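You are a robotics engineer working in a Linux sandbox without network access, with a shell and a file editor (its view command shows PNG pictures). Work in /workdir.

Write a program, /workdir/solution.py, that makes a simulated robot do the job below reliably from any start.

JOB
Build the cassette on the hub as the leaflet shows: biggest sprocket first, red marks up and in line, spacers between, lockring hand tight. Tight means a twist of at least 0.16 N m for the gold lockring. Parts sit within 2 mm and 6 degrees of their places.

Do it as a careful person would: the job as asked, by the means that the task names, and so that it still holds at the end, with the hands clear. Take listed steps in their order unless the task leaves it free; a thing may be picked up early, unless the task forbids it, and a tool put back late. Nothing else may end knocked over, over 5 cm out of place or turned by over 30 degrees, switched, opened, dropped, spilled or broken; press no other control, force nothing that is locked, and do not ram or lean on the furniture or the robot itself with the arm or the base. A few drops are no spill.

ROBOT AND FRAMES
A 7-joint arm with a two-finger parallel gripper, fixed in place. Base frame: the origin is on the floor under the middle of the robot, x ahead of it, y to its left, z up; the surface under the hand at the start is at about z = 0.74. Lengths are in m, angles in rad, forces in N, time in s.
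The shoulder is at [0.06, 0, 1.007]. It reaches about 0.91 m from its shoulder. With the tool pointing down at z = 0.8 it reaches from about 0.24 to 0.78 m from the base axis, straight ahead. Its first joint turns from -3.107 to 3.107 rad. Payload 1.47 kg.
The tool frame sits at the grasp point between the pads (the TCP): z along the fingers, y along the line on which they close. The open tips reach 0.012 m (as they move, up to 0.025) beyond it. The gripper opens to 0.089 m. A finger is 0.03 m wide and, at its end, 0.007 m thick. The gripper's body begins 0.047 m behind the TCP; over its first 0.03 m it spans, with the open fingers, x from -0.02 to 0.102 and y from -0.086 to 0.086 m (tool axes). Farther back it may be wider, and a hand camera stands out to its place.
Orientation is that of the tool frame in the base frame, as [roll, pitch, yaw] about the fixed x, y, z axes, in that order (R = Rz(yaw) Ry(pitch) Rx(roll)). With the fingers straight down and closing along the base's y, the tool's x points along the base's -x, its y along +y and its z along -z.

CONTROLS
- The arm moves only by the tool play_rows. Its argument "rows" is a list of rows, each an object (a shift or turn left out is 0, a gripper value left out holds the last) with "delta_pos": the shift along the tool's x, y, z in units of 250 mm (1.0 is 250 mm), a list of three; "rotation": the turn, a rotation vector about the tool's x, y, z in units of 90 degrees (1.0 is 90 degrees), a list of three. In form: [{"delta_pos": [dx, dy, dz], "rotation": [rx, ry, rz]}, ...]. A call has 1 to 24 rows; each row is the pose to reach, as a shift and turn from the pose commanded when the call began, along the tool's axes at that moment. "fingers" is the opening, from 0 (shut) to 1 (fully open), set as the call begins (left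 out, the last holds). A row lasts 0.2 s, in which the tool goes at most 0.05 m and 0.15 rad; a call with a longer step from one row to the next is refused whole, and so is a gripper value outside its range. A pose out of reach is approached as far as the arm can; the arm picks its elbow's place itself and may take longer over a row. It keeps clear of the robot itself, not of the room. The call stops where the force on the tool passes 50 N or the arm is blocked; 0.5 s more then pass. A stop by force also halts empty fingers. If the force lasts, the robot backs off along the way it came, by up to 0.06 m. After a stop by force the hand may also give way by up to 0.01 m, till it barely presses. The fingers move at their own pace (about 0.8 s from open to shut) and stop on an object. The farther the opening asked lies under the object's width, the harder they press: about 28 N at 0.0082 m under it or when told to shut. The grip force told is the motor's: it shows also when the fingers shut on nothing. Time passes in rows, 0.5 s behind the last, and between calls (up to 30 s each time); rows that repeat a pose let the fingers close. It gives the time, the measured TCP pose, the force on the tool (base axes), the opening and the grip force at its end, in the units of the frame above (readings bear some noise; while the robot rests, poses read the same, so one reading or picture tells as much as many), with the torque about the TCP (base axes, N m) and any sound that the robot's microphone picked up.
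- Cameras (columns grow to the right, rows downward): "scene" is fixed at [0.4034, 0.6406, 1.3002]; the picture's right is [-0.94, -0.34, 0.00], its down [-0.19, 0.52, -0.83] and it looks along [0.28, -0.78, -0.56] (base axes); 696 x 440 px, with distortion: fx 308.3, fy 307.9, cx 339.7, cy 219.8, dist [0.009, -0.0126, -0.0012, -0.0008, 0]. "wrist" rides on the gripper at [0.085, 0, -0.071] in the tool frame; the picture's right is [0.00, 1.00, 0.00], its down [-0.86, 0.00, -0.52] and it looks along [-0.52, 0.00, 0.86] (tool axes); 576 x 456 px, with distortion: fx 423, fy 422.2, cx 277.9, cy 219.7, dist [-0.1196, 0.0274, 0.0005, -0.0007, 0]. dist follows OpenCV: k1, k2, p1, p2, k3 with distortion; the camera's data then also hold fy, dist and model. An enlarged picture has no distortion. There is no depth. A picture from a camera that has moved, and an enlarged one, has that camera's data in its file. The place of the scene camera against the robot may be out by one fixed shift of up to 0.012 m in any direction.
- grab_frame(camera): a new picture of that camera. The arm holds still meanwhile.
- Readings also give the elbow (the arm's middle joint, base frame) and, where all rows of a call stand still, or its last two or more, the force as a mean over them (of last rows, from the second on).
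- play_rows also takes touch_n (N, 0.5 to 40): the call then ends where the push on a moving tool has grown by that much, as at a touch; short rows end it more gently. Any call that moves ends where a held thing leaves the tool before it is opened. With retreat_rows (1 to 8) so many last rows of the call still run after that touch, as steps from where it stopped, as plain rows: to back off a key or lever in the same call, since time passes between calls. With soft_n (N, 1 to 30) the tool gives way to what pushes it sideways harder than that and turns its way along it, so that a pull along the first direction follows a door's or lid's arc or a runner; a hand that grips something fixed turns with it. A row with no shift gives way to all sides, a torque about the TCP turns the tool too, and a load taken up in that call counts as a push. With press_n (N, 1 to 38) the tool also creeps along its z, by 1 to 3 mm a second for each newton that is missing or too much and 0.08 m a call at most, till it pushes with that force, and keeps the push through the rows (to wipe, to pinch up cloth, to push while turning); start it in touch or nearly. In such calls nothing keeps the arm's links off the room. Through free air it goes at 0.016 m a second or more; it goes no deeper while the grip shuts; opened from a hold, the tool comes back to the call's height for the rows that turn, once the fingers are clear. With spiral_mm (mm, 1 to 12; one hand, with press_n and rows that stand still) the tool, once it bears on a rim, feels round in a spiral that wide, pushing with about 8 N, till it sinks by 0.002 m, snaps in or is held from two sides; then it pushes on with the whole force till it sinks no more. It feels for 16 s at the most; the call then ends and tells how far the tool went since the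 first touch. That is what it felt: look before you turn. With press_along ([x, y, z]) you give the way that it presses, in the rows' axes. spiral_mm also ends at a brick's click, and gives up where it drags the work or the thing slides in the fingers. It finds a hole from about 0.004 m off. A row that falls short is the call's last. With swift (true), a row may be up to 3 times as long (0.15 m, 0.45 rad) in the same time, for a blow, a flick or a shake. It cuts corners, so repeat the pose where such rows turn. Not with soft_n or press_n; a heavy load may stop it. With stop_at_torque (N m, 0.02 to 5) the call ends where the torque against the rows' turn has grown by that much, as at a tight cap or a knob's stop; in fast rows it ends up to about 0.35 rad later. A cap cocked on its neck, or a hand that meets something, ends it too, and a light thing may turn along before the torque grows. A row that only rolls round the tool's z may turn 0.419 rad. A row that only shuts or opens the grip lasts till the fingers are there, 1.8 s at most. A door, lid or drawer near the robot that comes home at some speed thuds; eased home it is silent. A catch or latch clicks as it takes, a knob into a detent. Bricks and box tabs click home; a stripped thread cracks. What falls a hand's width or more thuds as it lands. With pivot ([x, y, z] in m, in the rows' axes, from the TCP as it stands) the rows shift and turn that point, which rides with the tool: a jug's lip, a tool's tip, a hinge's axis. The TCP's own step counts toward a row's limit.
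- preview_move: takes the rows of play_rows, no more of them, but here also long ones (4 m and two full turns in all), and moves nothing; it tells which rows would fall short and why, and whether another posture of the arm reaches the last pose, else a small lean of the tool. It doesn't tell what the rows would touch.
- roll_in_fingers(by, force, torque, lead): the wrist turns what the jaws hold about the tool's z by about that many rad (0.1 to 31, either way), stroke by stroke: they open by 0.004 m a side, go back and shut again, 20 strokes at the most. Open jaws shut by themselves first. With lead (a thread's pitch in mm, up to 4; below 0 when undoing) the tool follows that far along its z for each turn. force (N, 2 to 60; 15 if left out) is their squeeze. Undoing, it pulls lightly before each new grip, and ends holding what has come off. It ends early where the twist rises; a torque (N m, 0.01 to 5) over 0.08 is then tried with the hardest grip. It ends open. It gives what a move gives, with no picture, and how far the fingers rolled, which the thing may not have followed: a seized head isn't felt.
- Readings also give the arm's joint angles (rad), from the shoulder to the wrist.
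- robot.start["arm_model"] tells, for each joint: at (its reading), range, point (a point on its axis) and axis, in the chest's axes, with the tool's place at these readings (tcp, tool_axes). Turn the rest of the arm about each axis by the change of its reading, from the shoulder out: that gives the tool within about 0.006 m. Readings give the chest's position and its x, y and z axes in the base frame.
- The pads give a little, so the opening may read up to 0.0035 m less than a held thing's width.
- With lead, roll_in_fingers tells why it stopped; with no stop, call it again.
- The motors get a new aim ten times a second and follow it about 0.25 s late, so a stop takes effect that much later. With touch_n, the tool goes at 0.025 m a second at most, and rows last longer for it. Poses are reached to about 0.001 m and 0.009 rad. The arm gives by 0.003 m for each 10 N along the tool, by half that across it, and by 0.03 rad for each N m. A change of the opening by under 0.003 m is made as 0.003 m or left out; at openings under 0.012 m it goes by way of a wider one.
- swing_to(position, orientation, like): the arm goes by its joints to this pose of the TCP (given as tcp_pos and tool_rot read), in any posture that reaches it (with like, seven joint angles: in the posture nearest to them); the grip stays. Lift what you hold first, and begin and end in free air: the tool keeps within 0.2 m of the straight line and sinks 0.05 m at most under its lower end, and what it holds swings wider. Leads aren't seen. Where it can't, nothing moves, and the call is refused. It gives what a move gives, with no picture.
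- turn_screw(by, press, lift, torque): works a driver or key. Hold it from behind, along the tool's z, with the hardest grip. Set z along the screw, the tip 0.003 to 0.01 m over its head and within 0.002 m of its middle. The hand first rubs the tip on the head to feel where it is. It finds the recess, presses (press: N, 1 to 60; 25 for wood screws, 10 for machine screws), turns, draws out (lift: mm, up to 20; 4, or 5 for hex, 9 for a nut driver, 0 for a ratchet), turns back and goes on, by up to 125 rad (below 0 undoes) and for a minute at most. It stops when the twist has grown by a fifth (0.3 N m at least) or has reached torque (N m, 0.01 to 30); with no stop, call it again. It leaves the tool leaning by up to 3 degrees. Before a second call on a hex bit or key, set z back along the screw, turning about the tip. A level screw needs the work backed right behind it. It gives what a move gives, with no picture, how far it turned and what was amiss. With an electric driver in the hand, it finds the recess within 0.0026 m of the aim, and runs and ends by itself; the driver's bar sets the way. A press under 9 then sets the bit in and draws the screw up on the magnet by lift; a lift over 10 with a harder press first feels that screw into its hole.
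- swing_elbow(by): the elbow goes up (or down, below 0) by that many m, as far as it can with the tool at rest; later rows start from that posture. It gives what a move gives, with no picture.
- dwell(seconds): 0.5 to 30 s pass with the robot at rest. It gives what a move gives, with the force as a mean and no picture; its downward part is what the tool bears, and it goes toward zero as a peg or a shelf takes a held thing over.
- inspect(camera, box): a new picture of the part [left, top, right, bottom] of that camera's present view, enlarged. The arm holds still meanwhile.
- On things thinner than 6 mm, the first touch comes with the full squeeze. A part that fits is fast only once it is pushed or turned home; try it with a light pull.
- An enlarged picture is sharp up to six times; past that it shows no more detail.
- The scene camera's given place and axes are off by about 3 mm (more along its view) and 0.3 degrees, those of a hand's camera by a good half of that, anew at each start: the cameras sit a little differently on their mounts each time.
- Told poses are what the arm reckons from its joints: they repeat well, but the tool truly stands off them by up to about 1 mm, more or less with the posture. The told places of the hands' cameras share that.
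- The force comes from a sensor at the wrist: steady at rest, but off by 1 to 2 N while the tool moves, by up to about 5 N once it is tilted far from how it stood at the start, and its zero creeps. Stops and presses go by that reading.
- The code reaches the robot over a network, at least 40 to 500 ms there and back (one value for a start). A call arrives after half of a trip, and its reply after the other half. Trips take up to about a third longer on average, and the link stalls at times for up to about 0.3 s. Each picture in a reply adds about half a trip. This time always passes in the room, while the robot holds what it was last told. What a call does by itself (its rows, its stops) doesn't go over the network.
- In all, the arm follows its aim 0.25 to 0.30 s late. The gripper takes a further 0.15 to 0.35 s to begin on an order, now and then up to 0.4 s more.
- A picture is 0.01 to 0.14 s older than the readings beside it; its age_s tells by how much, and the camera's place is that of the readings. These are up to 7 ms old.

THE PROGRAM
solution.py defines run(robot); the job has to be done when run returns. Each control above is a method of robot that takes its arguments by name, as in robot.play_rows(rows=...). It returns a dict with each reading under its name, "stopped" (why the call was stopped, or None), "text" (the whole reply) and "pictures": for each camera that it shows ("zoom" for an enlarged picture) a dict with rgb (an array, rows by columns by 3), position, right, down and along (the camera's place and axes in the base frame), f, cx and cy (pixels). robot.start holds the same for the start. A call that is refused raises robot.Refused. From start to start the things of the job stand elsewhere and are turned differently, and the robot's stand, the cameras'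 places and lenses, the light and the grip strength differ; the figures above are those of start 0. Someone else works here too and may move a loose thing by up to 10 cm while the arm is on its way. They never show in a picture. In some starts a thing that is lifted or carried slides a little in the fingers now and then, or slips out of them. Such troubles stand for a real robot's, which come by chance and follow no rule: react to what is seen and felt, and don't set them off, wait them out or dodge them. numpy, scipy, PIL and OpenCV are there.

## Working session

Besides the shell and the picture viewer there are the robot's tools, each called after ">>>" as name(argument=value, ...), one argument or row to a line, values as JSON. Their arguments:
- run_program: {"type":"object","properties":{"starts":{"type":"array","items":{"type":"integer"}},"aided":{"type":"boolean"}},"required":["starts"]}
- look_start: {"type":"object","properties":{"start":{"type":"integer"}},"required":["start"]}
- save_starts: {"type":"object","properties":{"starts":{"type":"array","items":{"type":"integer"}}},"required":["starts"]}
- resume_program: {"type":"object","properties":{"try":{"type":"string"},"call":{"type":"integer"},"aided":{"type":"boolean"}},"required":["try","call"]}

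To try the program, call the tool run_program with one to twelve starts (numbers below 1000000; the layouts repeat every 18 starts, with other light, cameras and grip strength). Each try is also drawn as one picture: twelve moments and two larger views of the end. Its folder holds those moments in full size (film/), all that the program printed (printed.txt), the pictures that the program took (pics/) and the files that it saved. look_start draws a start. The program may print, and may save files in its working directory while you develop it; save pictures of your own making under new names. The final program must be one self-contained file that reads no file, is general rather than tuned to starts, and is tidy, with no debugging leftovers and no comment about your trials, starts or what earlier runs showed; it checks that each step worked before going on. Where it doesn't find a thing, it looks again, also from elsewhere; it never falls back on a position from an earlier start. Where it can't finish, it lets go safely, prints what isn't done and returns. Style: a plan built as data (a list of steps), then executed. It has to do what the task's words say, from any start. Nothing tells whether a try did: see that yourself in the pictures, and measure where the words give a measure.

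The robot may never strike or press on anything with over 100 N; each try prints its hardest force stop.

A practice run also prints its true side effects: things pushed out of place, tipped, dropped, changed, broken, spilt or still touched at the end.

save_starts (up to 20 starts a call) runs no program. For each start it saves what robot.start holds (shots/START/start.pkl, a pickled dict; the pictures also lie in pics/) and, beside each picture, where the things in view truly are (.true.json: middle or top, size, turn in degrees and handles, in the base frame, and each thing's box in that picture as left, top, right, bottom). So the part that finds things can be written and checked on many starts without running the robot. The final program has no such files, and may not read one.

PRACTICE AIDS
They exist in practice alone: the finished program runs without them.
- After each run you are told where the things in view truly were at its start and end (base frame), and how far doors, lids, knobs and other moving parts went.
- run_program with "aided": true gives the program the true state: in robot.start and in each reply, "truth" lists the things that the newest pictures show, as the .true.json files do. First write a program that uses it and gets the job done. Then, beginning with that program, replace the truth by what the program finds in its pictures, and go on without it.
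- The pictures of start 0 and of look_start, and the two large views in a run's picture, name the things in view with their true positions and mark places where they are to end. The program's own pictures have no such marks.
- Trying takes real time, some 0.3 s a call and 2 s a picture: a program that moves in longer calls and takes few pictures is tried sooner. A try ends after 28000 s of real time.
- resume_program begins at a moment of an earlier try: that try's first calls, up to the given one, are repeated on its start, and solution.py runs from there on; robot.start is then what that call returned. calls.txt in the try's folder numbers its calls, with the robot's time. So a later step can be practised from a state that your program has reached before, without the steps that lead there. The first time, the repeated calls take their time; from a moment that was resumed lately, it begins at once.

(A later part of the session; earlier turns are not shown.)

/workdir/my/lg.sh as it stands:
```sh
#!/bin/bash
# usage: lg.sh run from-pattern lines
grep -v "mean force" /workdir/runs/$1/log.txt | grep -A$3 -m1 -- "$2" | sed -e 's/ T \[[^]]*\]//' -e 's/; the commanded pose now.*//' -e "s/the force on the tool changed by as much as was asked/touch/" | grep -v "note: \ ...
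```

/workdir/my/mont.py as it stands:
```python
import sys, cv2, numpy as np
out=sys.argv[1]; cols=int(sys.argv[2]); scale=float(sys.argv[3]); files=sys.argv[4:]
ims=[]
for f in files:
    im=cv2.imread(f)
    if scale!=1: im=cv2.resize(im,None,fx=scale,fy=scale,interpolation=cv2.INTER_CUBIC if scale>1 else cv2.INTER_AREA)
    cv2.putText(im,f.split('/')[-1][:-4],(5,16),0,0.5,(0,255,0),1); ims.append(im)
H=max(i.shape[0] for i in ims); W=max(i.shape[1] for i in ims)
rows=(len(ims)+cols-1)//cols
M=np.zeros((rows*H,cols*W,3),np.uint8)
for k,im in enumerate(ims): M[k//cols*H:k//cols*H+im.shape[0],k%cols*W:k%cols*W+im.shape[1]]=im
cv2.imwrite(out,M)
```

```bash
cd /workdir; my/lg.sh 024_start7 "===== put on the 21" 330 190
```

```text
===== put on the 21-tooth sprocket
  grip: cost 3.3 wrists 42 -3 lean 16 gap 37.4 dist 402 contact -3.2
  above t 50.4 p [388.6 313.6 815.8] err [ 0.42  0.   -0.41 -0.66  2.23  2.44] F [0.3, 0.4, -0.2] w 0.0887 g 0.0 q [-1.15  0.7 ]
   locate 21-tooth sprocket [377.47 313.79 777.11] yaw -151.4 tilt [-0.01 -0.13] share 0.97 True shift [-3.38 -0.15  0.61] level 0.0
  grip: cost 3.4 wrists 42 -3 lean 16 gap 39.8 dist 405 contact -3.2
  down t 54.3 p [385.3 314.4 788.3] err [ 0.51  0.24 -0.52  1.47  1.33 -1.34] F [0.1, 0.1, -0.2] w 0.0887 g 0.0 q [-0.97  0.64]
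  grip t 55.6 p [385.2 314.4 788.6] err [ 0.41  0.24 -0.22  0.33  1.27 -1.67] F [-0.4, -0.3, 1.2] w 0.0867 g 27.9 q [-0.97  0.64]
  sight t 61.0 p [711.9 199.2 900.7] err [ 0.47  0.41  0.03  2.65  2.72 -3.23] F [0.1, 0.2, -0.8] w 0.0867 g 27.7 q [-2.19  0.38]
   hub [771.65 221.75 858.72] yaw -134.7 tilt [ 0. -0.] share 0.78 moved [-0.24  1.69 -2.67]
   locate 21-tooth sprocket [704.38 196.74 889.11] yaw -134.7 tilt [ 0.29 -0.21] share 0.89 True shift [-0.24  0.25  0.02] level 0.0
  over t 63.6 p [779.1 225.  886.7] err [-0.    0.66 -0.3  -1.64 -2.4  -1.34] F [0.0, 0.2, -1.0] w 0.0867 g 27.3 q [-2.26  0.28]
   locate 21-tooth sprocket [772.   222.66 875.55] yaw -134.7 tilt [-0.11  0.06] share 0.85 True shift [0.03 0.04 0.03] level 0.0
  hover t 65.8 p [779.5 224.2 875.3] err [ 0.43 -0.1   0.33 -1.97 -1.9  -1.9 ] F [0.1, 0.2, -0.8] w 0.0867 g 27.7 q [-2.27  0.29]
  off axis [ 0.45 -0.11  5.12]
   not arrived [ 0.33 -0.2  35.93 -1.97 -1.9  -1.9 ] stopped in row 6: touch
  insert -0.5 goal -33.4 seat -33.4 t 67.7 p [779.4 224.1 869.7] err [ 0.33 -0.2   0.   -1.97 -1.9  -1.9 ] F [-0.1, -0.4, -0.5] w 0.0867 g 27.9 q [-2.27  0.29]
   wiggle (5, 0.0004, 0.026)
   not arrived [  0.23  -0.8  -18.6   -2.88  -2.23   1.83] None
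  insert -19.1 goal -33.4 seat -33.4 t 71.2 p [779.3 223.5 851.1] err [ 0.23 -0.8   0.   -2.88 -2.23  1.83] F [0.2, -2.3, -0.2] w 0.0867 g 28.1 q [-2.27  0.3 ]
   wiggle (5, 0.0004, 0.026)
   not arrived [  0.63  -0.6  -16.2    0.98   1.27   2.21] None
  insert -35.3 goal -33.4 seat -33.4 t 74.7 p [779.7 223.7 834.9] err [ 0.63 -0.6   1.11  0.98  1.27  2.21] F [-2.1, -3.1, 3.7] w 0.0867 g 28.6 q [-2.27  0.31]
   hub [772.45 221.17 857.9 ] yaw -134.7 tilt [-0.01 -0.01] share 0.70 moved [ 0.8  -0.59 -0.82]
  seat: -0.34 over, share 0.77 [-0.06  0.33  7.22]
===== put on spacer 1
  grip: cost 2.9 wrists 10 -3 lean 16 gap 14.3 dist 115 contact 0.0
  above t 84.3 p [720.6 119.1 826.4] err [ 0.53 -0.27 -0.01  3.47 -1.71  2.06] F [0.2, 0.3, -0.2] w 0.0528 g 0.1 q [-2.28  0.71]
   locate spacer [713.31 122.   771.26] yaw -0.0 tilt [-0.22 -0.1 ] share 0.69 True shift [-4.97  2.65  0.26] level 0.0
  grip: cost 3.2 wrists 10 -3 lean 16 gap 11.5 dist 116 contact 0.0
  down t 88.2 p [715.5 121.3 793. ] err [ 0.4  -0.72 -0.18  1.53  0.27  1.51] F [0.2, 0.2, -0.4] w 0.0528 g 0.1 q [-2.34  0.75]
  grip t 89.5 p [715.4 121.9 793.2] err [ 0.3  -0.12  0.02  3.45  0.29  2.06] F [0.3, 1.2, -0.1] w 0.0412 g 27.6 q [-2.34  0.75]
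  sight t 93.6 p [712.5 199.2 909.2] err [ 0.    0.    0.19  0.09 -0.81  2.32] F [0.1, 0.1, -0.3] w 0.0412 g 27.7 q [-2.12  0.38]
   hub [771.9  221.56 858.92] yaw -134.6 tilt [-0. -0.] share 0.78 moved [ 0.24 -0.2   0.2 ]
   locate spacer [709.66 198.37 886.33] yaw 19.5 tilt [-0.43  1.12] share 0.74 True shift [-0.79 -0.09 -0.69] level 0.0
  over t 96.4 p [774.3 222.6 898.7] err [-0.61  0.73 -0.18  0.69  1.85  0.59] F [-0.1, 0.1, -0.2] w 0.0412 g 27.4 q [-2.19  0.27]
   locate spacer [771.23 222.29 875.87] yaw 19.4 tilt [-0.05 -0.31] share 0.77 True shift [-0.13 -0.06 -0.12] level 0.0
  hover t 99.6 p [775.3 222.4 886.8] err [ 0.19  0.37 -0.19  5.09 -1.04  0.59] F [0.1, 0.1, -0.3] w 0.0412 g 27.6 q [-2.2   0.27]
  off axis [0.21 0.49 5.16]
   not arrived [ 0.39 -0.53 26.02  1.47 -2.35 -0.48] stopped in row 9: touch
  insert -5.4 goal -28.5 seat -31.0 t 102.0 p [775.5 221.5 876.2] err [ 0.39 -0.53  0.    1.47 -2.35 -0.48] F [0.8, -0.2, 0.4] w 0.0412 g 27.9 q [-2.2   0.28]
   wiggle (5, 0.0004, 0.026)
  insert -6.2 goal -28.5 seat -31.0 t 105.5 p [775.9 221.9 875.5] err [ 0.79 -0.13  1.47 -2.4  -5.85 -7.83] F [-1.1, -2.2, 4.9] w 0.0412 g 27.8 q [-2.2   0.29]
   hub [772.46 221.05 858.35] yaw -134.6 tilt [-0.01 -0.01] share 0.67 moved [ 0.56 -0.51 -0.56]
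   locate spacer [773.6  221.59 857.78] yaw -134.6 tilt [0.22 0.14] share 0.71 True shift [ 1.14  0.54 -0.57] level 0.0
  lies at [ 1.14  0.54 -0.57] seat -31.0
===== put on the 19-tooth sprocket
  grip: cost 3.2 wrists 28 0 lean 16 gap 33.7 dist 313 contact 3.3
  above t 116.0 p [460.3 229.6 818.8] err [ 0.11 -0.39 -0.21  1.48  1.32  2.1 ] F [0.1, 0.2, -0.3] w 0.0887 g 0.1 q [-2.04  1.18]
   locate 19-tooth sprocket [454.61 231.21 776.7 ] yaw -148.8 tilt [ 0.1  -0.18] share 0.98 True shift [-4.24  1.28  0.2 ] level 0.0
  grip: cost 3.3 wrists 28 0 lean 16 gap 37.2 dist 317 contact 3.3
  down t 120.1 p [455.5 231.1 791.8] err [-0.45 -0.18  0.59  3.39  1.41 -4.34] F [0.0, 0.3, -0.5] w 0.0887 g 0.1 q [-2.16  1.32]
  grip t 121.4 p [455.7 231.2 791. ] err [-0.25 -0.08 -0.21  3.39  1.41 -4.34] F [-0.1, 0.5, -0.1] w 0.0789 g 27.7 q [-2.17  1.33]
  sight t 126.3 p [710.3 202.6 901.4] err [-0.05  0.    0.38  1.08 -2.21 -3.9 ] F [-0.1, 0.4, -1.0] w 0.0789 g 28.2 q [-2.2   0.45]
   hub [771.92 221.78 858.25] yaw -134.7 tilt [-0.01 -0.01] share 0.64 moved [ 0.03  0.23 -0.67]
   locate 19-tooth sprocket [709.28 202.56 887.12] yaw -134.8 tilt [-0.3   0.38] share 0.87 True shift [-0.25  0.12  0.12] level 0.0
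  over t 129.1 p [773.9 221.9 889.5] err [ 0.67  0.06  0.27  3.93 -0.05 -2.48] F [0.1, 0.2, -0.7] w 0.0789 g 28.0 q [-2.26  0.34]
   locate 19-tooth sprocket [772.59 221.8  875.2 ] yaw -134.8 tilt [ 0.04 -0.22] share 0.85 True shift [0.01 0.01 0.01] level 0.0
  hover t 131.4 p [773.5 222.  877.4] err [ 0.29  0.16  0.18  4.66  0.23 -2.6 ] F [0.0, 0.2, -0.8] w 0.0789 g 28.5 q [-2.26  0.35]
  off axis [0.28 0.22 4.98]
   not arrived [ 0.69  0.46 31.03  2.82 -0.31 -3.15] stopped in row 6: touch
  insert 0.6 goal -27.5 seat -29.2 t 133.3 p [773.9 222.3 873. ] err [ 0.69  0.46  0.    2.82 -0.31 -3.15] F [-0.2, -0.1, 0.1] w 0.0789 g 27.9 q [-2.26  0.36]
   wiggle (5, 0.0004, 0.026)
   not arrived [  0.09  -0.54 -20.7    0.27  -5.24  -2.26] None
  insert -20.1 goal -27.5 seat -29.2 t 136.8 p [773.3 221.3 852.3] err [ 0.09 -0.54  0.    0.27 -5.24 -2.26] F [-0.3, -2.2, -0.1] w 0.0789 g 28.0 q [-2.27  0.38]
   wiggle (5, 0.0004, 0.026)
   not arrived [ 0.19 -0.44 -8.8  -4.49  0.65 -5.08] None
  insert -28.9 goal -27.5 seat -29.2 t 140.3 p [773.4 221.4 843.5] err [ 0.19 -0.44  1.47 -4.49  0.65 -5.08] F [-2.3, -3.4, 4.9] w 0.0789 g 27.9 q [-2.27  0.38]
   hub [772.18 221.2  857.99] yaw -134.6 tilt [-0.01 -0.  ] share 0.73 moved [ 0.26 -0.58 -0.25]
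  seat: -0.33 over, share 0.72 [-0.21  0.19 -5.42]
===== put on spacer 2
  grip: cost 3.1 wrists -76 -3 lean 16 gap 14.3 dist 120 contact 0.0
  above t 151.8 p [668.2 162.4 826. ] err [-0.06  0.27 -0.41 -1.21 -3.47  0.28] F [-0.2, 0.1, -0.5] w 0.0528 g 0.2 q [-1.91 -0.93]
   locate spacer [664.78 162.05 772.31] yaw -0.0 tilt [-0.07 -0.21] share 0.70 True shift [-3.5   1.7   1.31] level 0.0
  grip: cost 2.9 wrists -76 -3 lean 16 gap 16.5 dist 123 contact 0.0
  down t 155.6 p [665.3 164.2 794.1] err [ 0.54  0.36 -0.12 -1.21 -3.47  0.28] F [-0.2, -0.1, -0.4] w 0.0528 g 0.0 q [-1.94 -0.92]
  grip t 157.1 p [664.8 164.3 794.2] err [ 0.04  0.46 -0.02 -1.23 -1.55  0.83] F [-1.8, -0.2, 0.2] w 0.0409 g 28.0 q [-1.94 -0.92]
  sight t 162.7 p [712.1 199.9 908.2] err [ 0.44 -0.11 -0.29 -2.04  1.77 -3.33] F [0.0, 0.1, -0.4] w 0.0409 g 27.1 q [-2.13  0.39]
   hub [771.8  221.63 858.81] yaw -134.7 tilt [-0.   -0.01] share 0.76 moved [-0.13 -0.15  0.57]
   locate spacer [709.18 199.47 885.8 ] yaw -70.8 tilt [-0.97  1.09] share 0.71 True shift [-0.62  0.51 -0.41] level 0.0
  over t 165.6 p [775.3 221.6 897.8] err [ 0.25  0.11 -0.61  0.2  -4.84 -2.51] F [-0.2, 0.0, -0.3] w 0.0409 g 26.8 q [-2.19  0.26]
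   locate spacer [772.75 221.62 876.19] yaw -70.7 tilt [-0.29 -0.93] share 0.72 True shift [0.53 0.03 0.77] level 0.0
  hover t 168.9 p [774.3 222.  885.7] err [-0.24  0.2   0.06 -0.47 -1.36 -0.15] F [0.1, 0.1, -0.2] w 0.0409 g 27.2 q [-2.2   0.27]
  off axis [-0.21  0.19  5.41]
  insert -24.7 goal -23.4 seat -26.9 t 172.8 p [774.6 221.7 855.6] err [ 0.06 -0.1   1.74 -1.72 -0.75 -0.4 ] F [-0.1, -2.4, 2.3] w 0.0409 g 27.2 q [-2.21  0.29]
   hub [772.26 221.3  858.15] yaw -134.7 tilt [-0.01 -0.  ] share 0.72 moved [ 0.47 -0.32 -0.66]
   locate spacer [772.14 221.32 858.45] yaw -134.7 tilt [0.35 0.24] share 0.40 True shift [-0.12  0.01  0.3 ] level 0.34
   blue [1.   1.   1.   1.   1.   0.75 0.58 0.5  0.5 ]
===== put on the 17-tooth sprocket
  grip: cost 3.2 wrists -16 4 lean 16 gap 28.4 dist 250 contact -3.3
  above t 183.1 p [535.5 159.1 820.9] err [-0.2  -0.16 -0.42 -1.41 -0.66  0.96] F [-0.2, -0.1, -0.4] w 0.0815 g 0.1 q [-1.97  0.33]
   locate 17-tooth sprocket [526.03 158.14 777.76] yaw -112.8 tilt [-0.11 -0.24] share 0.97 True shift [-4.82  2.21  1.26] level 0.0
  grip: cost 3.3 wrists -17 4 lean 16 gap 27.1 dist 254 contact -3.3
  down t 186.6 p [530.7 162.3 794.6] err [-0.12  0.75  0.03 -1.39 -0.68  1.01] F [0.0, -0.1, -0.3] w 0.0815 g 0.1 q [-2.07  0.38]
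  grip t 187.9 p [531.1 161.8 794.5] err [ 0.28  0.25 -0.07 -1.39 -0.68  1.01] F [0.2, -0.2, 0.1] w 0.0708 g 28.2 q [-2.07  0.38]
  sight t 192.3 p [709.4 207.1 903.6] err [-0.06  0.16  0.27 -4.1  -2.1   1.5 ] F [0.0, 0.0, -0.8] w 0.0708 g 27.9 q [-2.2   0.52]
   hub [771.79 221.71 858.58] yaw -134.6 tilt [-0. -0.] share 0.78 moved [-0.01  0.08 -0.23]
   locate 17-tooth sprocket [702.96 205.36 886.61] yaw -134.6 tilt [-0.1   0.42] share 0.87 True shift [-0.24  0.08 -0.5 ] level 0.0
  over t 195.1 p [778.2 223.3 892.5] err [ 0.05  0.17 -0.1   4.18 -1.84 -0.1 ] F [-0.1, 0.0, -0.6] w 0.0708 g 27.6 q [-2.26  0.39]
   locate 17-tooth sprocket [771.91 222.   875.28] yaw -134.6 tilt [-0.32 -0.21] share 0.89 True shift [0.06 0.06 0.12] level 0.0
  hover t 199.6 p [778.2 223.5 881. ] err [ 0.06  0.44  0.54  1.49  4.   -0.6 ] F [0.0, 0.0, -0.7] w 0.0708 g 27.4 q [-2.27  0.39]
  off axis [-0.01  0.47  5.36]
   not arrived [ 0.36 -0.26 21.15 -0.39  3.55 -1.14] stopped in row 8: touch
  insert -6.0 goal -24.2 seat -25.1 t 201.8 p [778.5 222.8 869.6] err [ 0.36 -0.26  0.   -0.39  3.55 -1.14] F [0.1, -0.4, 0.4] w 0.0708 g 28.0 q [-2.27  0.4 ]
   wiggle (5, 0.0004, 0.026)
   not arrived [ -0.04  -0.56 -16.9    0.32   0.63  -4.14] None
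  insert -23.0 goal -24.2 seat -25.1 t 205.3 p [778.1 222.5 852.7] err [-0.04 -0.56  0.    0.32  0.63 -4.14] F [0.2, -2.4, -0.8] w 0.0708 g 27.6 q [-2.27  0.42]
   wiggle (5, 0.0004, 0.026)
  insert -25.6 goal -24.2 seat -25.1 t 208.8 p [778.2 222.5 850.1] err [ 0.06 -0.56  1.26  1.03 -2.28  0.86] F [-2.8, -3.7, 4.2] w 0.0708 g 28.0 q [-2.27  0.42]
   hub [772.25 221.43 858.04] yaw -134.7 tilt [-0.01 -0.01] share 0.72 moved [ 0.47 -0.28 -0.54]
  seat: -0.21 over, share 0.72 [-0.21  0.28  2.52]
===== put on spacer 3
  grip: cost 3.5 wrists 46 -3 lean 16 gap 9.5 dist 179 contact 0.0
  above t 219.8 p [678.6  68.3 826.2] err [-0.06  0.08 -0.21  2.72 -0.62 -2.09] F [0.2, 0.1, -0.1] w 0.0528 g 0.1 q [-2.38  1.42]
   locate spacer [673.35  71.79 771.69] yaw -0.0 tilt [-0.07 -0.18] share 0.69 True shift [-3.93  2.44  0.69] level 0.0
  grip: cost 3.5 wrists 46 -3 lean 16 gap 9.1 dist 179 contact 0.0
  down t 223.5 p [674.5  70.7 794.1] err [-0.23  0.04  0.5   2.72 -0.62 -2.09] F [0.3, 0.1, 0.0] w 0.0528 g 0.2 q [-2.44  1.47]
   not arrived [ 0.77  1.24  5.    5.69 -3.06  0.01] None
  grip t 225.0 p [675.5  71.9 798.6] err [ 0.77  1.24  0.    5.69 -3.06  0.01] F [-1.0, 0.3, 7.2] w 0.0299 g 0.1 q [-2.43  1.46]
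  LOST t 225.0 p [675.5  71.9 798.6] err [ 0.77  1.24  0.    5.69 -3.06  0.01] F [-1.0, 0.3, 7.2] w 0.0299 g 0.1 q [-2.43  1.46]
TROUBLE the spacer isn't in the hand
   not arrived [ 0.47 -0.06 -4.5   3.46 -1.23 -1.81] None
survey 10.0 0.68 [1, 0, 0, 0, 1, 1, 1, 1, 1, 1, 6, 1]
found [(0.93, '[585.13  61.44 771.  ] yaw 0.0 tilt [0. 0.]'), (0.92, '[725.13  30.44 771.  ] yaw 0.0 tilt [0. 0.]'), (0.84, '[696.13 -32.56 741.36] yaw 0.0 tilt [0. 0.]'), (0.94, '[625.13 11
  grip: cost 3.5 wrists -4 -3 lean 16 gap 8.1 dist 178 contact 0.0
  above t 244.3 p [678.7  71.9 826.9] err [ 0.    0.13 -0.37 -3.44 -0.4   3.55] F [0.1, 0.0, -0.4] w 0.0528 g 0.1 q [-0.07 -0.15]
   locate spacer [675.73  71.88 774.08] yaw -0.0 tilt [-0.13 -0.06] share 0.74 True shift [-0.4   0.45 -3.28] level 0.0
  grip: cost 5.2 wrists -4 -3 lean 22 gap 7.8 dist 178 contact 0.0
  down t 248.0 p [676.6  72.4 797.2] err [-0.27  0.3   0.33 -3.64  1.33 -5.81] F [-0.1, -0.1, -0.2] w 0.0528 g 0.0 q [-0.03 -0.18]
  grip t 249.3 p [676.6  72.5 797.3] err [-0.27  0.4   0.43 -3.64  1.31  5.19] F [-0.2, 1.4, 0.0] w 0.0409 g 27.8 q [-0.02 -0.19]
  sight t 253.5 p [706.2 197.5 910. ] err [ 0.18 -0.31 -0.16  4.15  1.13  1.88] F [0.0, -0.1, -0.5] w 0.0409 g 27.1 q [ 0.   -0.09]
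   hub [772.46 221.27 862.12] yaw -134.8 tilt [-0.01  0.  ] share 0.76 moved [ 0.67 -0.45  3.54]
   locate spacer [704.92 197.6  887.51] yaw 9.5 tilt [1.33 0.15] share 0.72 True shift [-0.59  0.83  0.7 ] level 0.0
  over t 256.4 p [773.  220.8 902. ] err [-0.35 -0.25 -0.03  3.99 -0.68  1.11] F [0.0, 0.1, -0.3] w 0.0409 g 27.3 q [ 0.   -0.08]
   locate spacer [771.46 220.91 878.12] yaw 9.5 tilt [0.13 1.34] share 0.75 True shift [-0.71 -0.07 -1.3 ] level 0.0
  hover t 258.5 p [774.3 220.2 891.8] err [ 0.3  -0.27  0.48 -1.79 -0.45  0.55] F [0.1, -0.1, -0.4] w 0.0409 g 27.2 q [ 0.02 -0.1 ]
  off axis [ 0.32 -0.31  5.84]
  insert -21.1 goal -20.4 seat -22.7 t 262.2 p [773.9 220.4 864.9] err [-0.1  -0.07  2.33 -1.11 -2.33  2.55] F [-1.3, -0.3, 2.7] w 0.0409 g 27.5 q [ 0.02 -0.1 ]
   hub [773.25 220.92 862.43] yaw -134.8 tilt [-0.01 -0.  ] share 0.69 moved [ 0.79 -0.34  0.31]
   locate spacer [775.32 221.46 856.83] yaw -135.8 tilt [  9.84 -18.27] share 0.51 True shift [ 2.08  0.54 -5.61] level 0.34
  lies at [ 2.08  0.54 -5.61] seat -22.7
TROUBLE the spacer is caught on the hub
  grip: cost 2.3 wrists -3 -3 lean 16 gap 76.1 dist 3 contact 0.0
  above t 273.2 p [777.  221.8 906.3] err [ 0.01 -0.29 -0.44  2.05 -1.09  3.44] F [0.0, -0.2, -0.2] w 0.0528 g 0.0 q [ 0.01 -0.08]
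   locate spacer [777.99 221.82 858.92] yaw -135.8 tilt [ 17.85 -15.43] share 0.50 True shift [2.66 0.35 2.09] level 0.34
  grip: cost 2.3 wrists -3 -3 lean 16 gap 78.2 dist 6 contact 0.0
  down t 277.4 p [779.6 222.2 881. ] err [-0.06 -0.25  0.17  2.05 -1.09  3.44] F [0.0, -0.1, -0.4] w 0.0528 g 0.0 q [ 0.01 -0.08]
  grip t 279.5 p [779.3 222.7 881.1] err [-0.36  0.25  0.27  3.85 -0.42  1.  ] F [-0.7, 1.9, -0.1] w 0.0345 g 17.1 q [ 0.01 -0.07]
  LOST t 279.5 p [779.3 222.7 881.1] err [-0.36  0.25  0.27  3.85 -0.42  1.  ] F [-0.7, 1.9, -0.1] w 0.0345 g 17.1 q [ 0.01 -0.07]
TROUBLE the spacer isn't in the hand
survey 10.0 0.68 [1, 0, 0, 0, 1, 1, 1, 1, 1, 1, 3, 1]
survey 29.999999999999996 0.68 [1, 0, 0, 0, 1, 1, 1, 1, 1, 1, 4, 1]
survey 14.999999999999998 0.43 [1, 0, 0, 0, 1, 1, 1, 1, 1, 1, 4, 1]
survey -10.0 0.68 [1, 0, 0, 0, 1, 1, 1, 1, 1, 1, 4, 1]
survey 50.0 0.68 [1, 0, 0, 0, 1, 1, 1, 1, 1, 1, 4, 1]
survey 45.0 0.43 [1, 0, 0, 0, 1, 1, 1, 1, 1, 1, 4, 1]
survey -14.999999999999998 0.43 [1, 0, 0, 0, 1, 1, 1, 1, 1, 1, 4, 1]
survey -29.999999999999996 0.68 [1, 0, 0, 0, 1, 1, 1, 1, 1, 1, 4, 1]
survey 70.0 0.68 [1, 0, 0, 0, 1, 1, 1, 1, 1, 1, 4, 1]
survey 75.0 0.43 [1, 0, 0, 0, 1, 1, 1, 1, 1, 1, 4, 1]
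survey -45.0 0.43 [1, 0, 0, 0, 1, 1, 1, 1, 1, 1, 4, 1]
survey -50.0 0.68 [1, 0, 0, 0, 1, 1, 1, 1, 1, 1, 4, 1]
survey 90.0 0.68 [1, 0, 0, 0, 1, 1, 1, 1, 1, 1, 4, 1]
survey 105.00000000000001 0.43 [1, 0, 0, 0, 1, 1, 1, 1, 1, 1, 4, 1]
survey -75.0 0.43 [1, 0, 0, 0, 1, 1, 1, 1, 1, 1, 4, 1]
survey -70.0 0.68 [1, 0, 0, 0, 1, 1, 1, 1, 1, 1, 4, 1]
found [(0.7, '[705.89 109.39 759.36] yaw 0.0 tilt [0. 0.]'), (0.86, '[657.89 109.39 768.36] yaw 0.0 tilt [0. 0.]'), (0.84, '[561.01 174.37 771.  ] yaw 0.0 tilt [0. 0.]'), (0.9, '[511.66 122.
  grip: cost 17.0 wrists -31 -3 lean 16 gap 3.7 dist 130 contact 0.0
   not arrived [ 2.55 -2.45 11.19 13.03 -6.92  4.52] None
  above t 368.0 p [709.8 108.1 837.6] err [0. 0. 0. 0. 0. 0.] F [-3.1, -2.8, 12.9] w 0.0531 g 3.1 q [ 0.43 -0.52]
   locate spacer [681.47 107.97 754.05] yaw -1.5 tilt [-10.98 -16.95] share 0.42 True shift [-24.43  -1.42  -5.31] level 0.34
   locate spacer [676.06 103.91 735.73] yaw -1.5 tilt [ -8.41 -16.74] share 0.42 True shift [-29.83  -5.48 -23.63] level 0.34
TROUBLE the spacer isn't where it was
   not arrived [ -2.2    3.8  -10.6  -10.73   6.61  -6.13] None
survey 10.0 0.68 [1, 0, 0, 0, 1, 1, 1, 1, 1, 1, 4, 1]
survey -10.0 0.68 [1, 0, 0, 0, 1, 1, 1, 1, 1, 1, 4, 1]
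survey 14.999999999999998 0.43 [1, 0, 0, 0, 1, 1, 1, 1, 1, 1, 4, 1]
survey 29.999999999999996 0.68 [1, 0, 0, 0, 1, 1, 1, 1, 1, 1, 5, 1]
survey -14.999999999999998 0.43 [1, 0, 0, 0, 1, 1, 1, 1, 1, 1, 5, 1]
survey 45.0 0.43 [1, 0, 0, 0, 1, 1, 1, 1, 1, 1, 5, 1]
survey -29.999999999999996 0.68 [1, 0, 0, 0, 1, 1, 1, 1, 1, 1, 5, 1]
survey 50.0 0.68 [1, 0, 0, 0, 1, 1, 1, 1, 1, 1, 5, 1]
survey -45.0 0.43 [1, 0, 0, 0, 1, 1, 1, 1, 1, 1, 5, 1]
survey -50.0 0.68 [1, 0, 0, 0, 1, 1, 1, 1, 1, 1, 5, 1]
survey 75.0 0.43 [1, 0, 0, 0, 1, 1, 1, 1, 1, 1, 5, 1]
survey 70.0 0.68 [1, 0, 0, 0, 1, 1, 1, 1, 1, 1, 5, 1]
survey -75.0 0.43 [1, 0, 0, 0, 1, 1, 1, 1, 1, 1, 5, 1]
survey -70.0 0.68 [1, 0, 0, 0, 1, 1, 1, 1, 1, 1, 5, 1]
survey 90.0 0.68 [1, 0, 0, 0, 1, 1, 1, 1, 1, 1, 5, 1]
survey 105.00000000000001 0.43 [1, 0, 0, 0, 1, 1, 1, 1, 1, 1, 5, 1]
found [(0.88, '[556.01 180.47 750.36] yaw 0.0 tilt [0. 0.]'), (0.71, '[699.01 112.47 759.36] yaw 0.0 tilt [0. 0.]'), (0.85, '[651.01 114.47 777.36] yaw 0.0 tilt [0. 0.]'), (0.91, '[509.71 12
  grip: cost 26.3 wrists -11 -3 lean 16 gap 0.6 dist 131 contact 0.0
   not arrived [ 2.32 -3.    2.19  3.44 -4.85 -5.55] None
  above t 468.4 p [703.  110.1 828.6] err [0. 0. 0. 0. 0. 0.] F [2.5, -2.1, 3.1] w 0.0528 g 0.0 q [-0.44 -0.55]
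   locate spacer [699.34 112.38 760.44] yaw -0.0 tilt [0.01 0.03] share 0.20 True shift [ 0.34 -0.1   1.08] level 0.34
   locate spacer [699.34 112.38 760.44] yaw -0.0 tilt [0.01 0.03] share 0.20 True shift [ 0.34 -0.1   1.08] level 0.34
TROUBLE the spacer isn't where it was
   not arrived [-1.8   3.5  -2.2  -2.5   1.2   8.44] None
survey 10.0 0.68 [1, 0, 0, 0, 1, 1, 1, 1, 1, 1, 4, 1]
survey 14.999999999999998 0.43 [1, 0, 0, 0, 1, 1, 1, 1, 1, 1, 4, 1]
survey -10.0 0.68 [1, 0, 0, 0, 1, 1, 1, 1, 1, 1, 4, 1]
survey 29.999999999999996 0.68 [1, 0, 0, 0, 1, 1, 1, 1, 1, 1, 5, 1]
survey -14.999999999999998 0.43 [1, 0, 0, 0, 1, 1, 1, 1, 1, 1, 5, 1]
survey 45.0 0.43 [1, 0, 0, 0, 1, 1, 1, 1, 1, 1, 5, 1]
survey -29.999999999999996 0.68 [1, 0, 0, 0, 1, 1, 1, 1, 1, 1, 5, 1]
survey 50.0 0.68 [1, 0, 0, 0, 1, 1, 1, 1, 1, 1, 5, 1]
survey -45.0 0.43 [1, 0, 0, 0, 1, 1, 1, 1, 1, 1, 5, 1]
survey 75.0 0.43 [1, 0, 0, 0, 1, 1, 1, 1, 1, 1, 5, 1]
survey -50.0 0.68 [1, 0, 0, 0, 1, 1, 1, 1, 1, 1, 5, 1]
survey 70.0 0.68 [1, 0, 0, 0, 1, 1, 1, 1, 1, 1, 5, 1]
survey -75.0 0.43 [1, 0, 0, 0, 1, 1, 1, 1, 1, 1, 5, 1]
survey -70.0 0.68 [1, 0, 0, 0, 1, 1, 1, 1, 1, 1, 5, 1]
survey 90.0 0.68 [1, 0, 0, 0, 1, 1, 1, 1, 1, 1, 5, 1]
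survey 105.00000000000001 0.43 [1, 0, 0, 0, 1, 1, 1, 1, 1, 1, 5, 1]
found [(0.75, '[696.34 117.42 741.36] yaw 0.0 tilt [0. 0.]'), (0.89, '[548.34 191.42 750.36] yaw 0.0 tilt [0. 0.]'), (0.85, '[642.34 123.42 777.36] yaw 0.0 tilt [0. 0.]'), (0.91, '[511.51 12
  grip: cost 43.4 wrists 30 -3 lean 16 gap -4.9 dist 129 contact 0.0
  above t 570.1 p [699.7 114.8 828. ] err [ 0.    0.    0.    3.34 -0.92 -6.88] F [1.6, -1.0, 3.3] w 0.0528 g 0.2 q [-0.31  0.55]
   locate spacer [696.07 117.48 740.36] yaw -0.0 tilt [0.01 0.01] share 0.29 True shift [-0.27  0.06 -1.  ] level 0.34
   locate spacer [665.76 120.04 761.74] yaw -1.7 tilt [-10.23 -18.06] share 0.42 True shift [-30.57   2.62  20.38] level 0.34
TROUBLE the spacer isn't where it was
```

View /workdir/runs/024_start7/film.png

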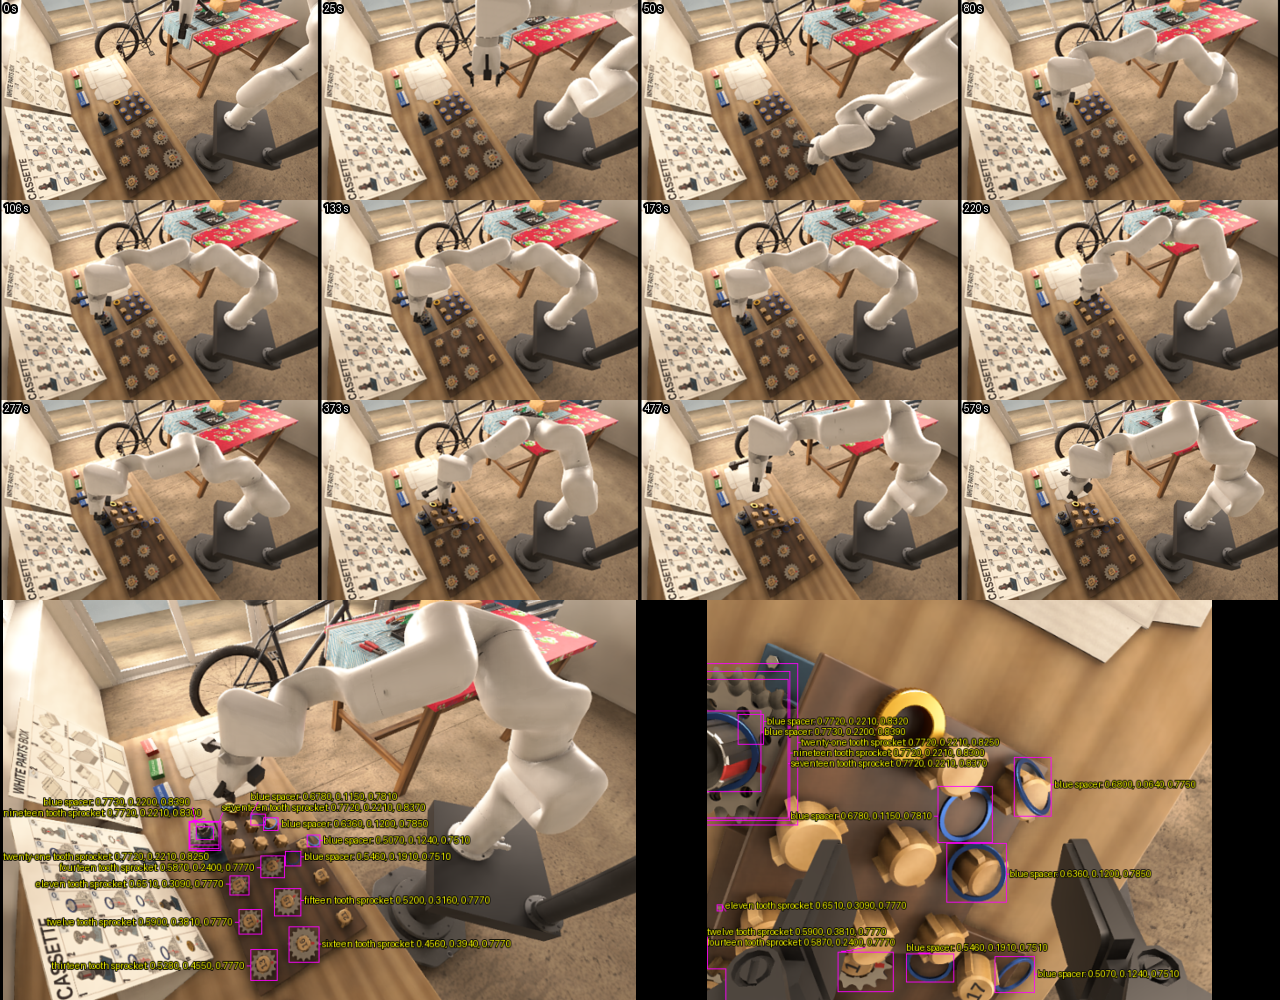

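```bash
cd /workdir; ls runs/024_start7/pics | grep png | tr '\n' ' '; ls runs/024_start7/film; sed -n 88,150p runs/024_start7/calls.txt | cut -c1-110
```

```text
000_scene.png 000_wrist.png 002_wrist.png 006_wrist.png 009_wrist.png 012_wrist.png 015_wrist.png 018_wrist.png 021_wrist.png 024_wrist.png 028_wrist.png 036_wrist.png 038_wrist.png 049_wrist.png 052_wrist.png 060_wrist.png 062_wrist.png 072_wrist.png 076_wrist.png 084_wrist.png 086_wrist.png 096_wrist.png 100_wrist.png 107_wrist.png 109_wrist.png 117_wrist.png 121_wrist.png 127_wrist.png 130_wrist.png 141_wrist.png 145_wrist.png 154_wrist.png 157_wrist.png 164_wrist.png 166_wrist.png 173_wrist.png 178_wrist.png 187_wrist.png 189_wrist.png 192_wrist.png 194_wrist.png 196_wrist.png 198_wrist.png 201_wrist.png 203_wrist.png 205_wrist.png 207_wrist.png 210_wrist.png 212_wrist.png 214_wrist.png 216_wrist.png 219_wrist.png 221_wrist.png 225_wrist.png 231_wrist.png 233_wrist.png 235_wrist.png 237_wrist.png 240_wrist.png 242_wrist.png 244_wrist.png 246_wrist.png 248_wrist.png 251_wrist.png 253_wrist.png 255_wrist.png 257_wrist.png 259_wrist.png 262_wrist.png 264_wrist.png 268_wrist.png 274_wrist.png 276_wrist.png 278_wrist.png 280_wrist.png 282_wrist.png 284_wrist.png 287_wrist.png 289_wrist.png 291_wrist.png 293_wrist.png 295_wrist.png 298_wrist.png 300_wrist.png 302_wrist.png 304_wrist.png 306_wrist.png 311_wrist.png 00_0s.png
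01_25s.png
02_50s.png
03_80s.png
04_106s.png
05_133s.png
06_173s.png
07_220s.png
08_277s.png
09_373s.png
10_477s.png
11_579s.png
88 172.8 s play_rows
89 173.7 s play_rows
90 175.6 s play_rows
91 177.9 s play_rows
92 178.0 s grab_frame
93 179.9 s play_rows
94 183.1 s play_rows
95 183.2 s grab_frame
96 184.8 s play_rows
97 186.6 s play_rows
98 187.9 s play_rows
99 189.4 s play_rows
100 192.3 s play_rows
101 192.4 s grab_frame
102 195.1 s play_rows
103 195.2 s grab_frame
104 197.3 s play_rows
105 198.4 s play_rows
106 199.6 s play_rows
107 201.8 s play_rows
108 205.3 s play_rows
109 208.8 s play_rows
110 209.7 s play_rows
111 212.4 s play_rows
112 214.7 s play_rows
113 214.8 s grab_frame
114 216.4 s play_rows
115 219.8 s play_rows
116 220.0 s grab_frame
117 221.8 s play_rows
118 223.5 s play_rows
119 225.0 s play_rows
120 226.8 s play_rows
121 230.3 s play_rows
122 231.4 s play_rows
123 235.7 s swing_to
124 235.8 s grab_frame
125 239.5 s play_rows
126 244.3 s play_rows
127 244.4 s grab_frame
128 246.3 s play_rows
129 248.0 s play_rows
130 249.3 s play_rows
131 250.8 s play_rows
132 253.5 s play_rows
133 253.7 s grab_frame
134 256.4 s play_rows
135 256.6 s grab_frame
136 258.5 s play_rows
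137 262.2 s play_rows
138 263.1 s play_rows
139 264.4 s play_rows
140 266.5 s play_rows
141 266.6 s grab_frame
142 268.8 s play_rows
143 269.9 s play_rows
144 271.2 s play_rows
145 273.2 s play_rows
146 273.3 s grab_frame
147 275.7 s play_rows
148 277.4 s play_rows
149 279.5 s play_rows
150 281.0 s play_rows
```

```bash
cd /workdir; P=runs/024_start7/pics; python3 my/mont.py /tmp/v.png 3 0.85 $P/121_wrist.png $P/141_wrist.png $P/145_wrist.png $P/154_wrist.png $P/157_wrist.png $P/173_wrist.png $P/178_wrist.png $P/187_wrist.png $P/225_wrist.png; sed -n 150,160p runs/024_start7/calls.txt
```

```text
150 281.0 s play_rows
151 282.9 s play_rows
152 284.0 s play_rows
153 286.9 s swing_to
154 287.0 s grab_frame
155 291.4 s swing_to
156 291.6 s grab_frame
157 296.1 s swing_to
158 296.2 s grab_frame
159 300.0 s swing_to
160 300.1 s grab_frame
```

View /tmp/v.png

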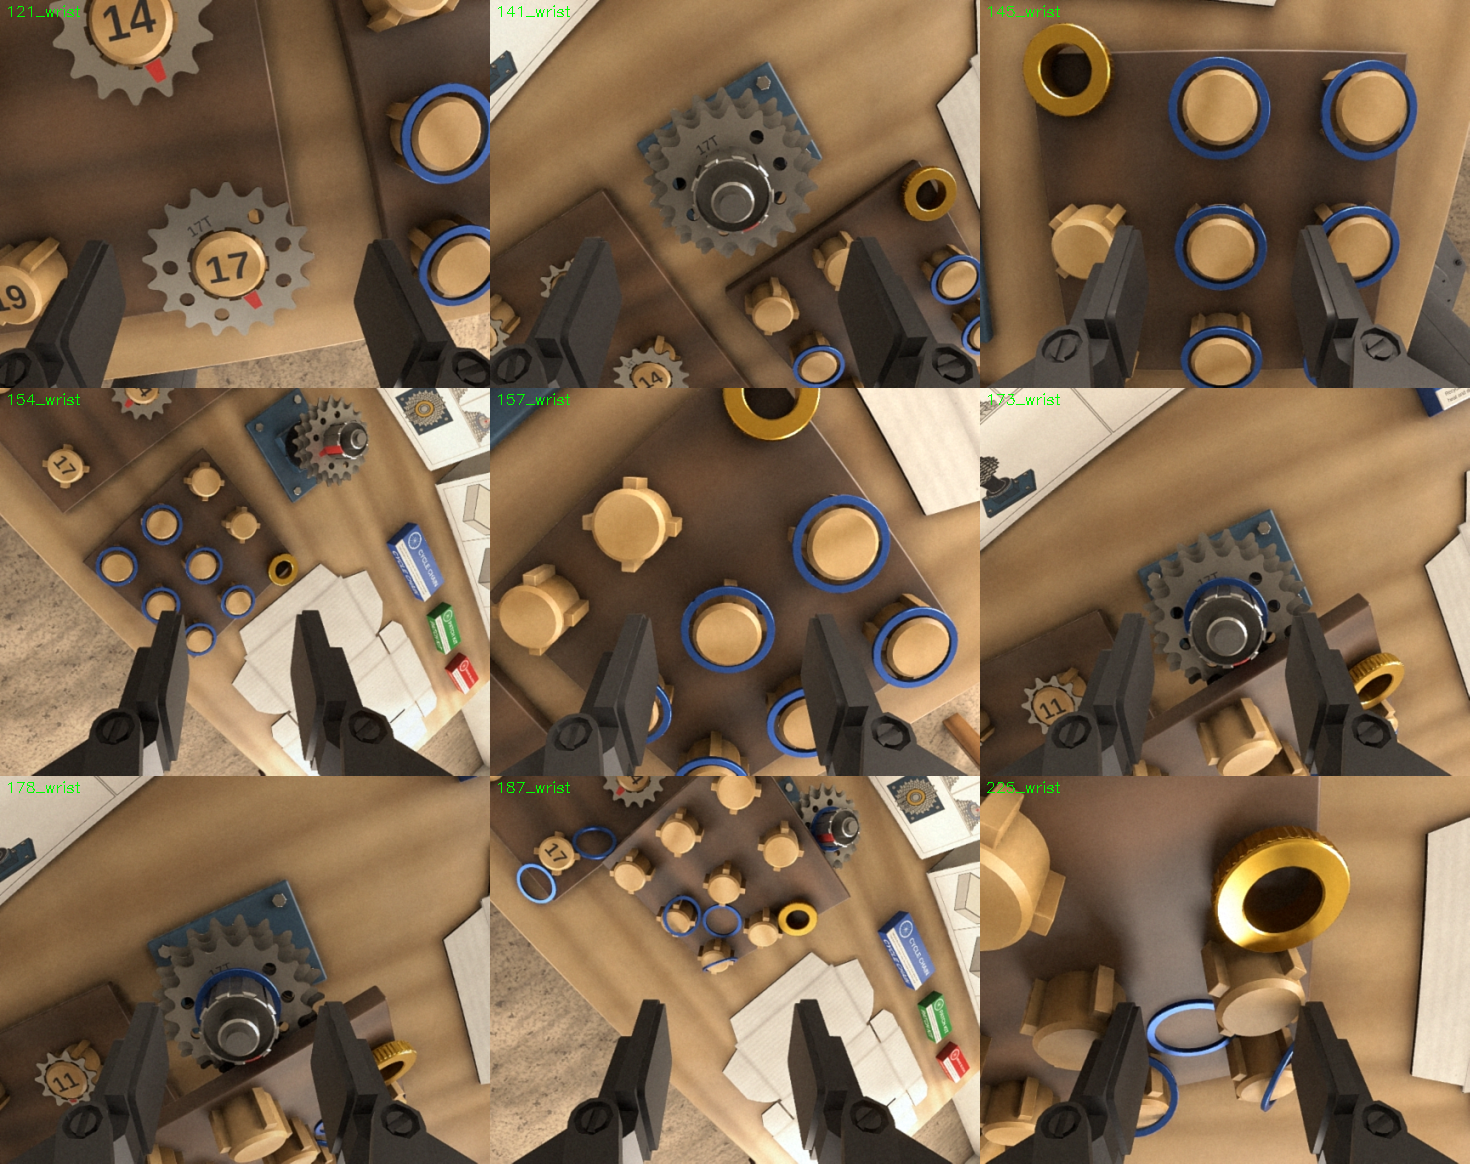

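```bash
cd /workdir; P=runs/024_start7/pics; python3 my/mont.py /tmp/v.png 2 1.1 $P/164_wrist.png $P/166_wrist.png runs/024_start7/film/07_220s.png runs/024_start7/film/08_277s.png; grep -n "note" runs/024_start7/log.txt | grep -v "mean force" | grep -v "stopped in row" | cut -c1-260 | head -20
```

```text
(no output)
```

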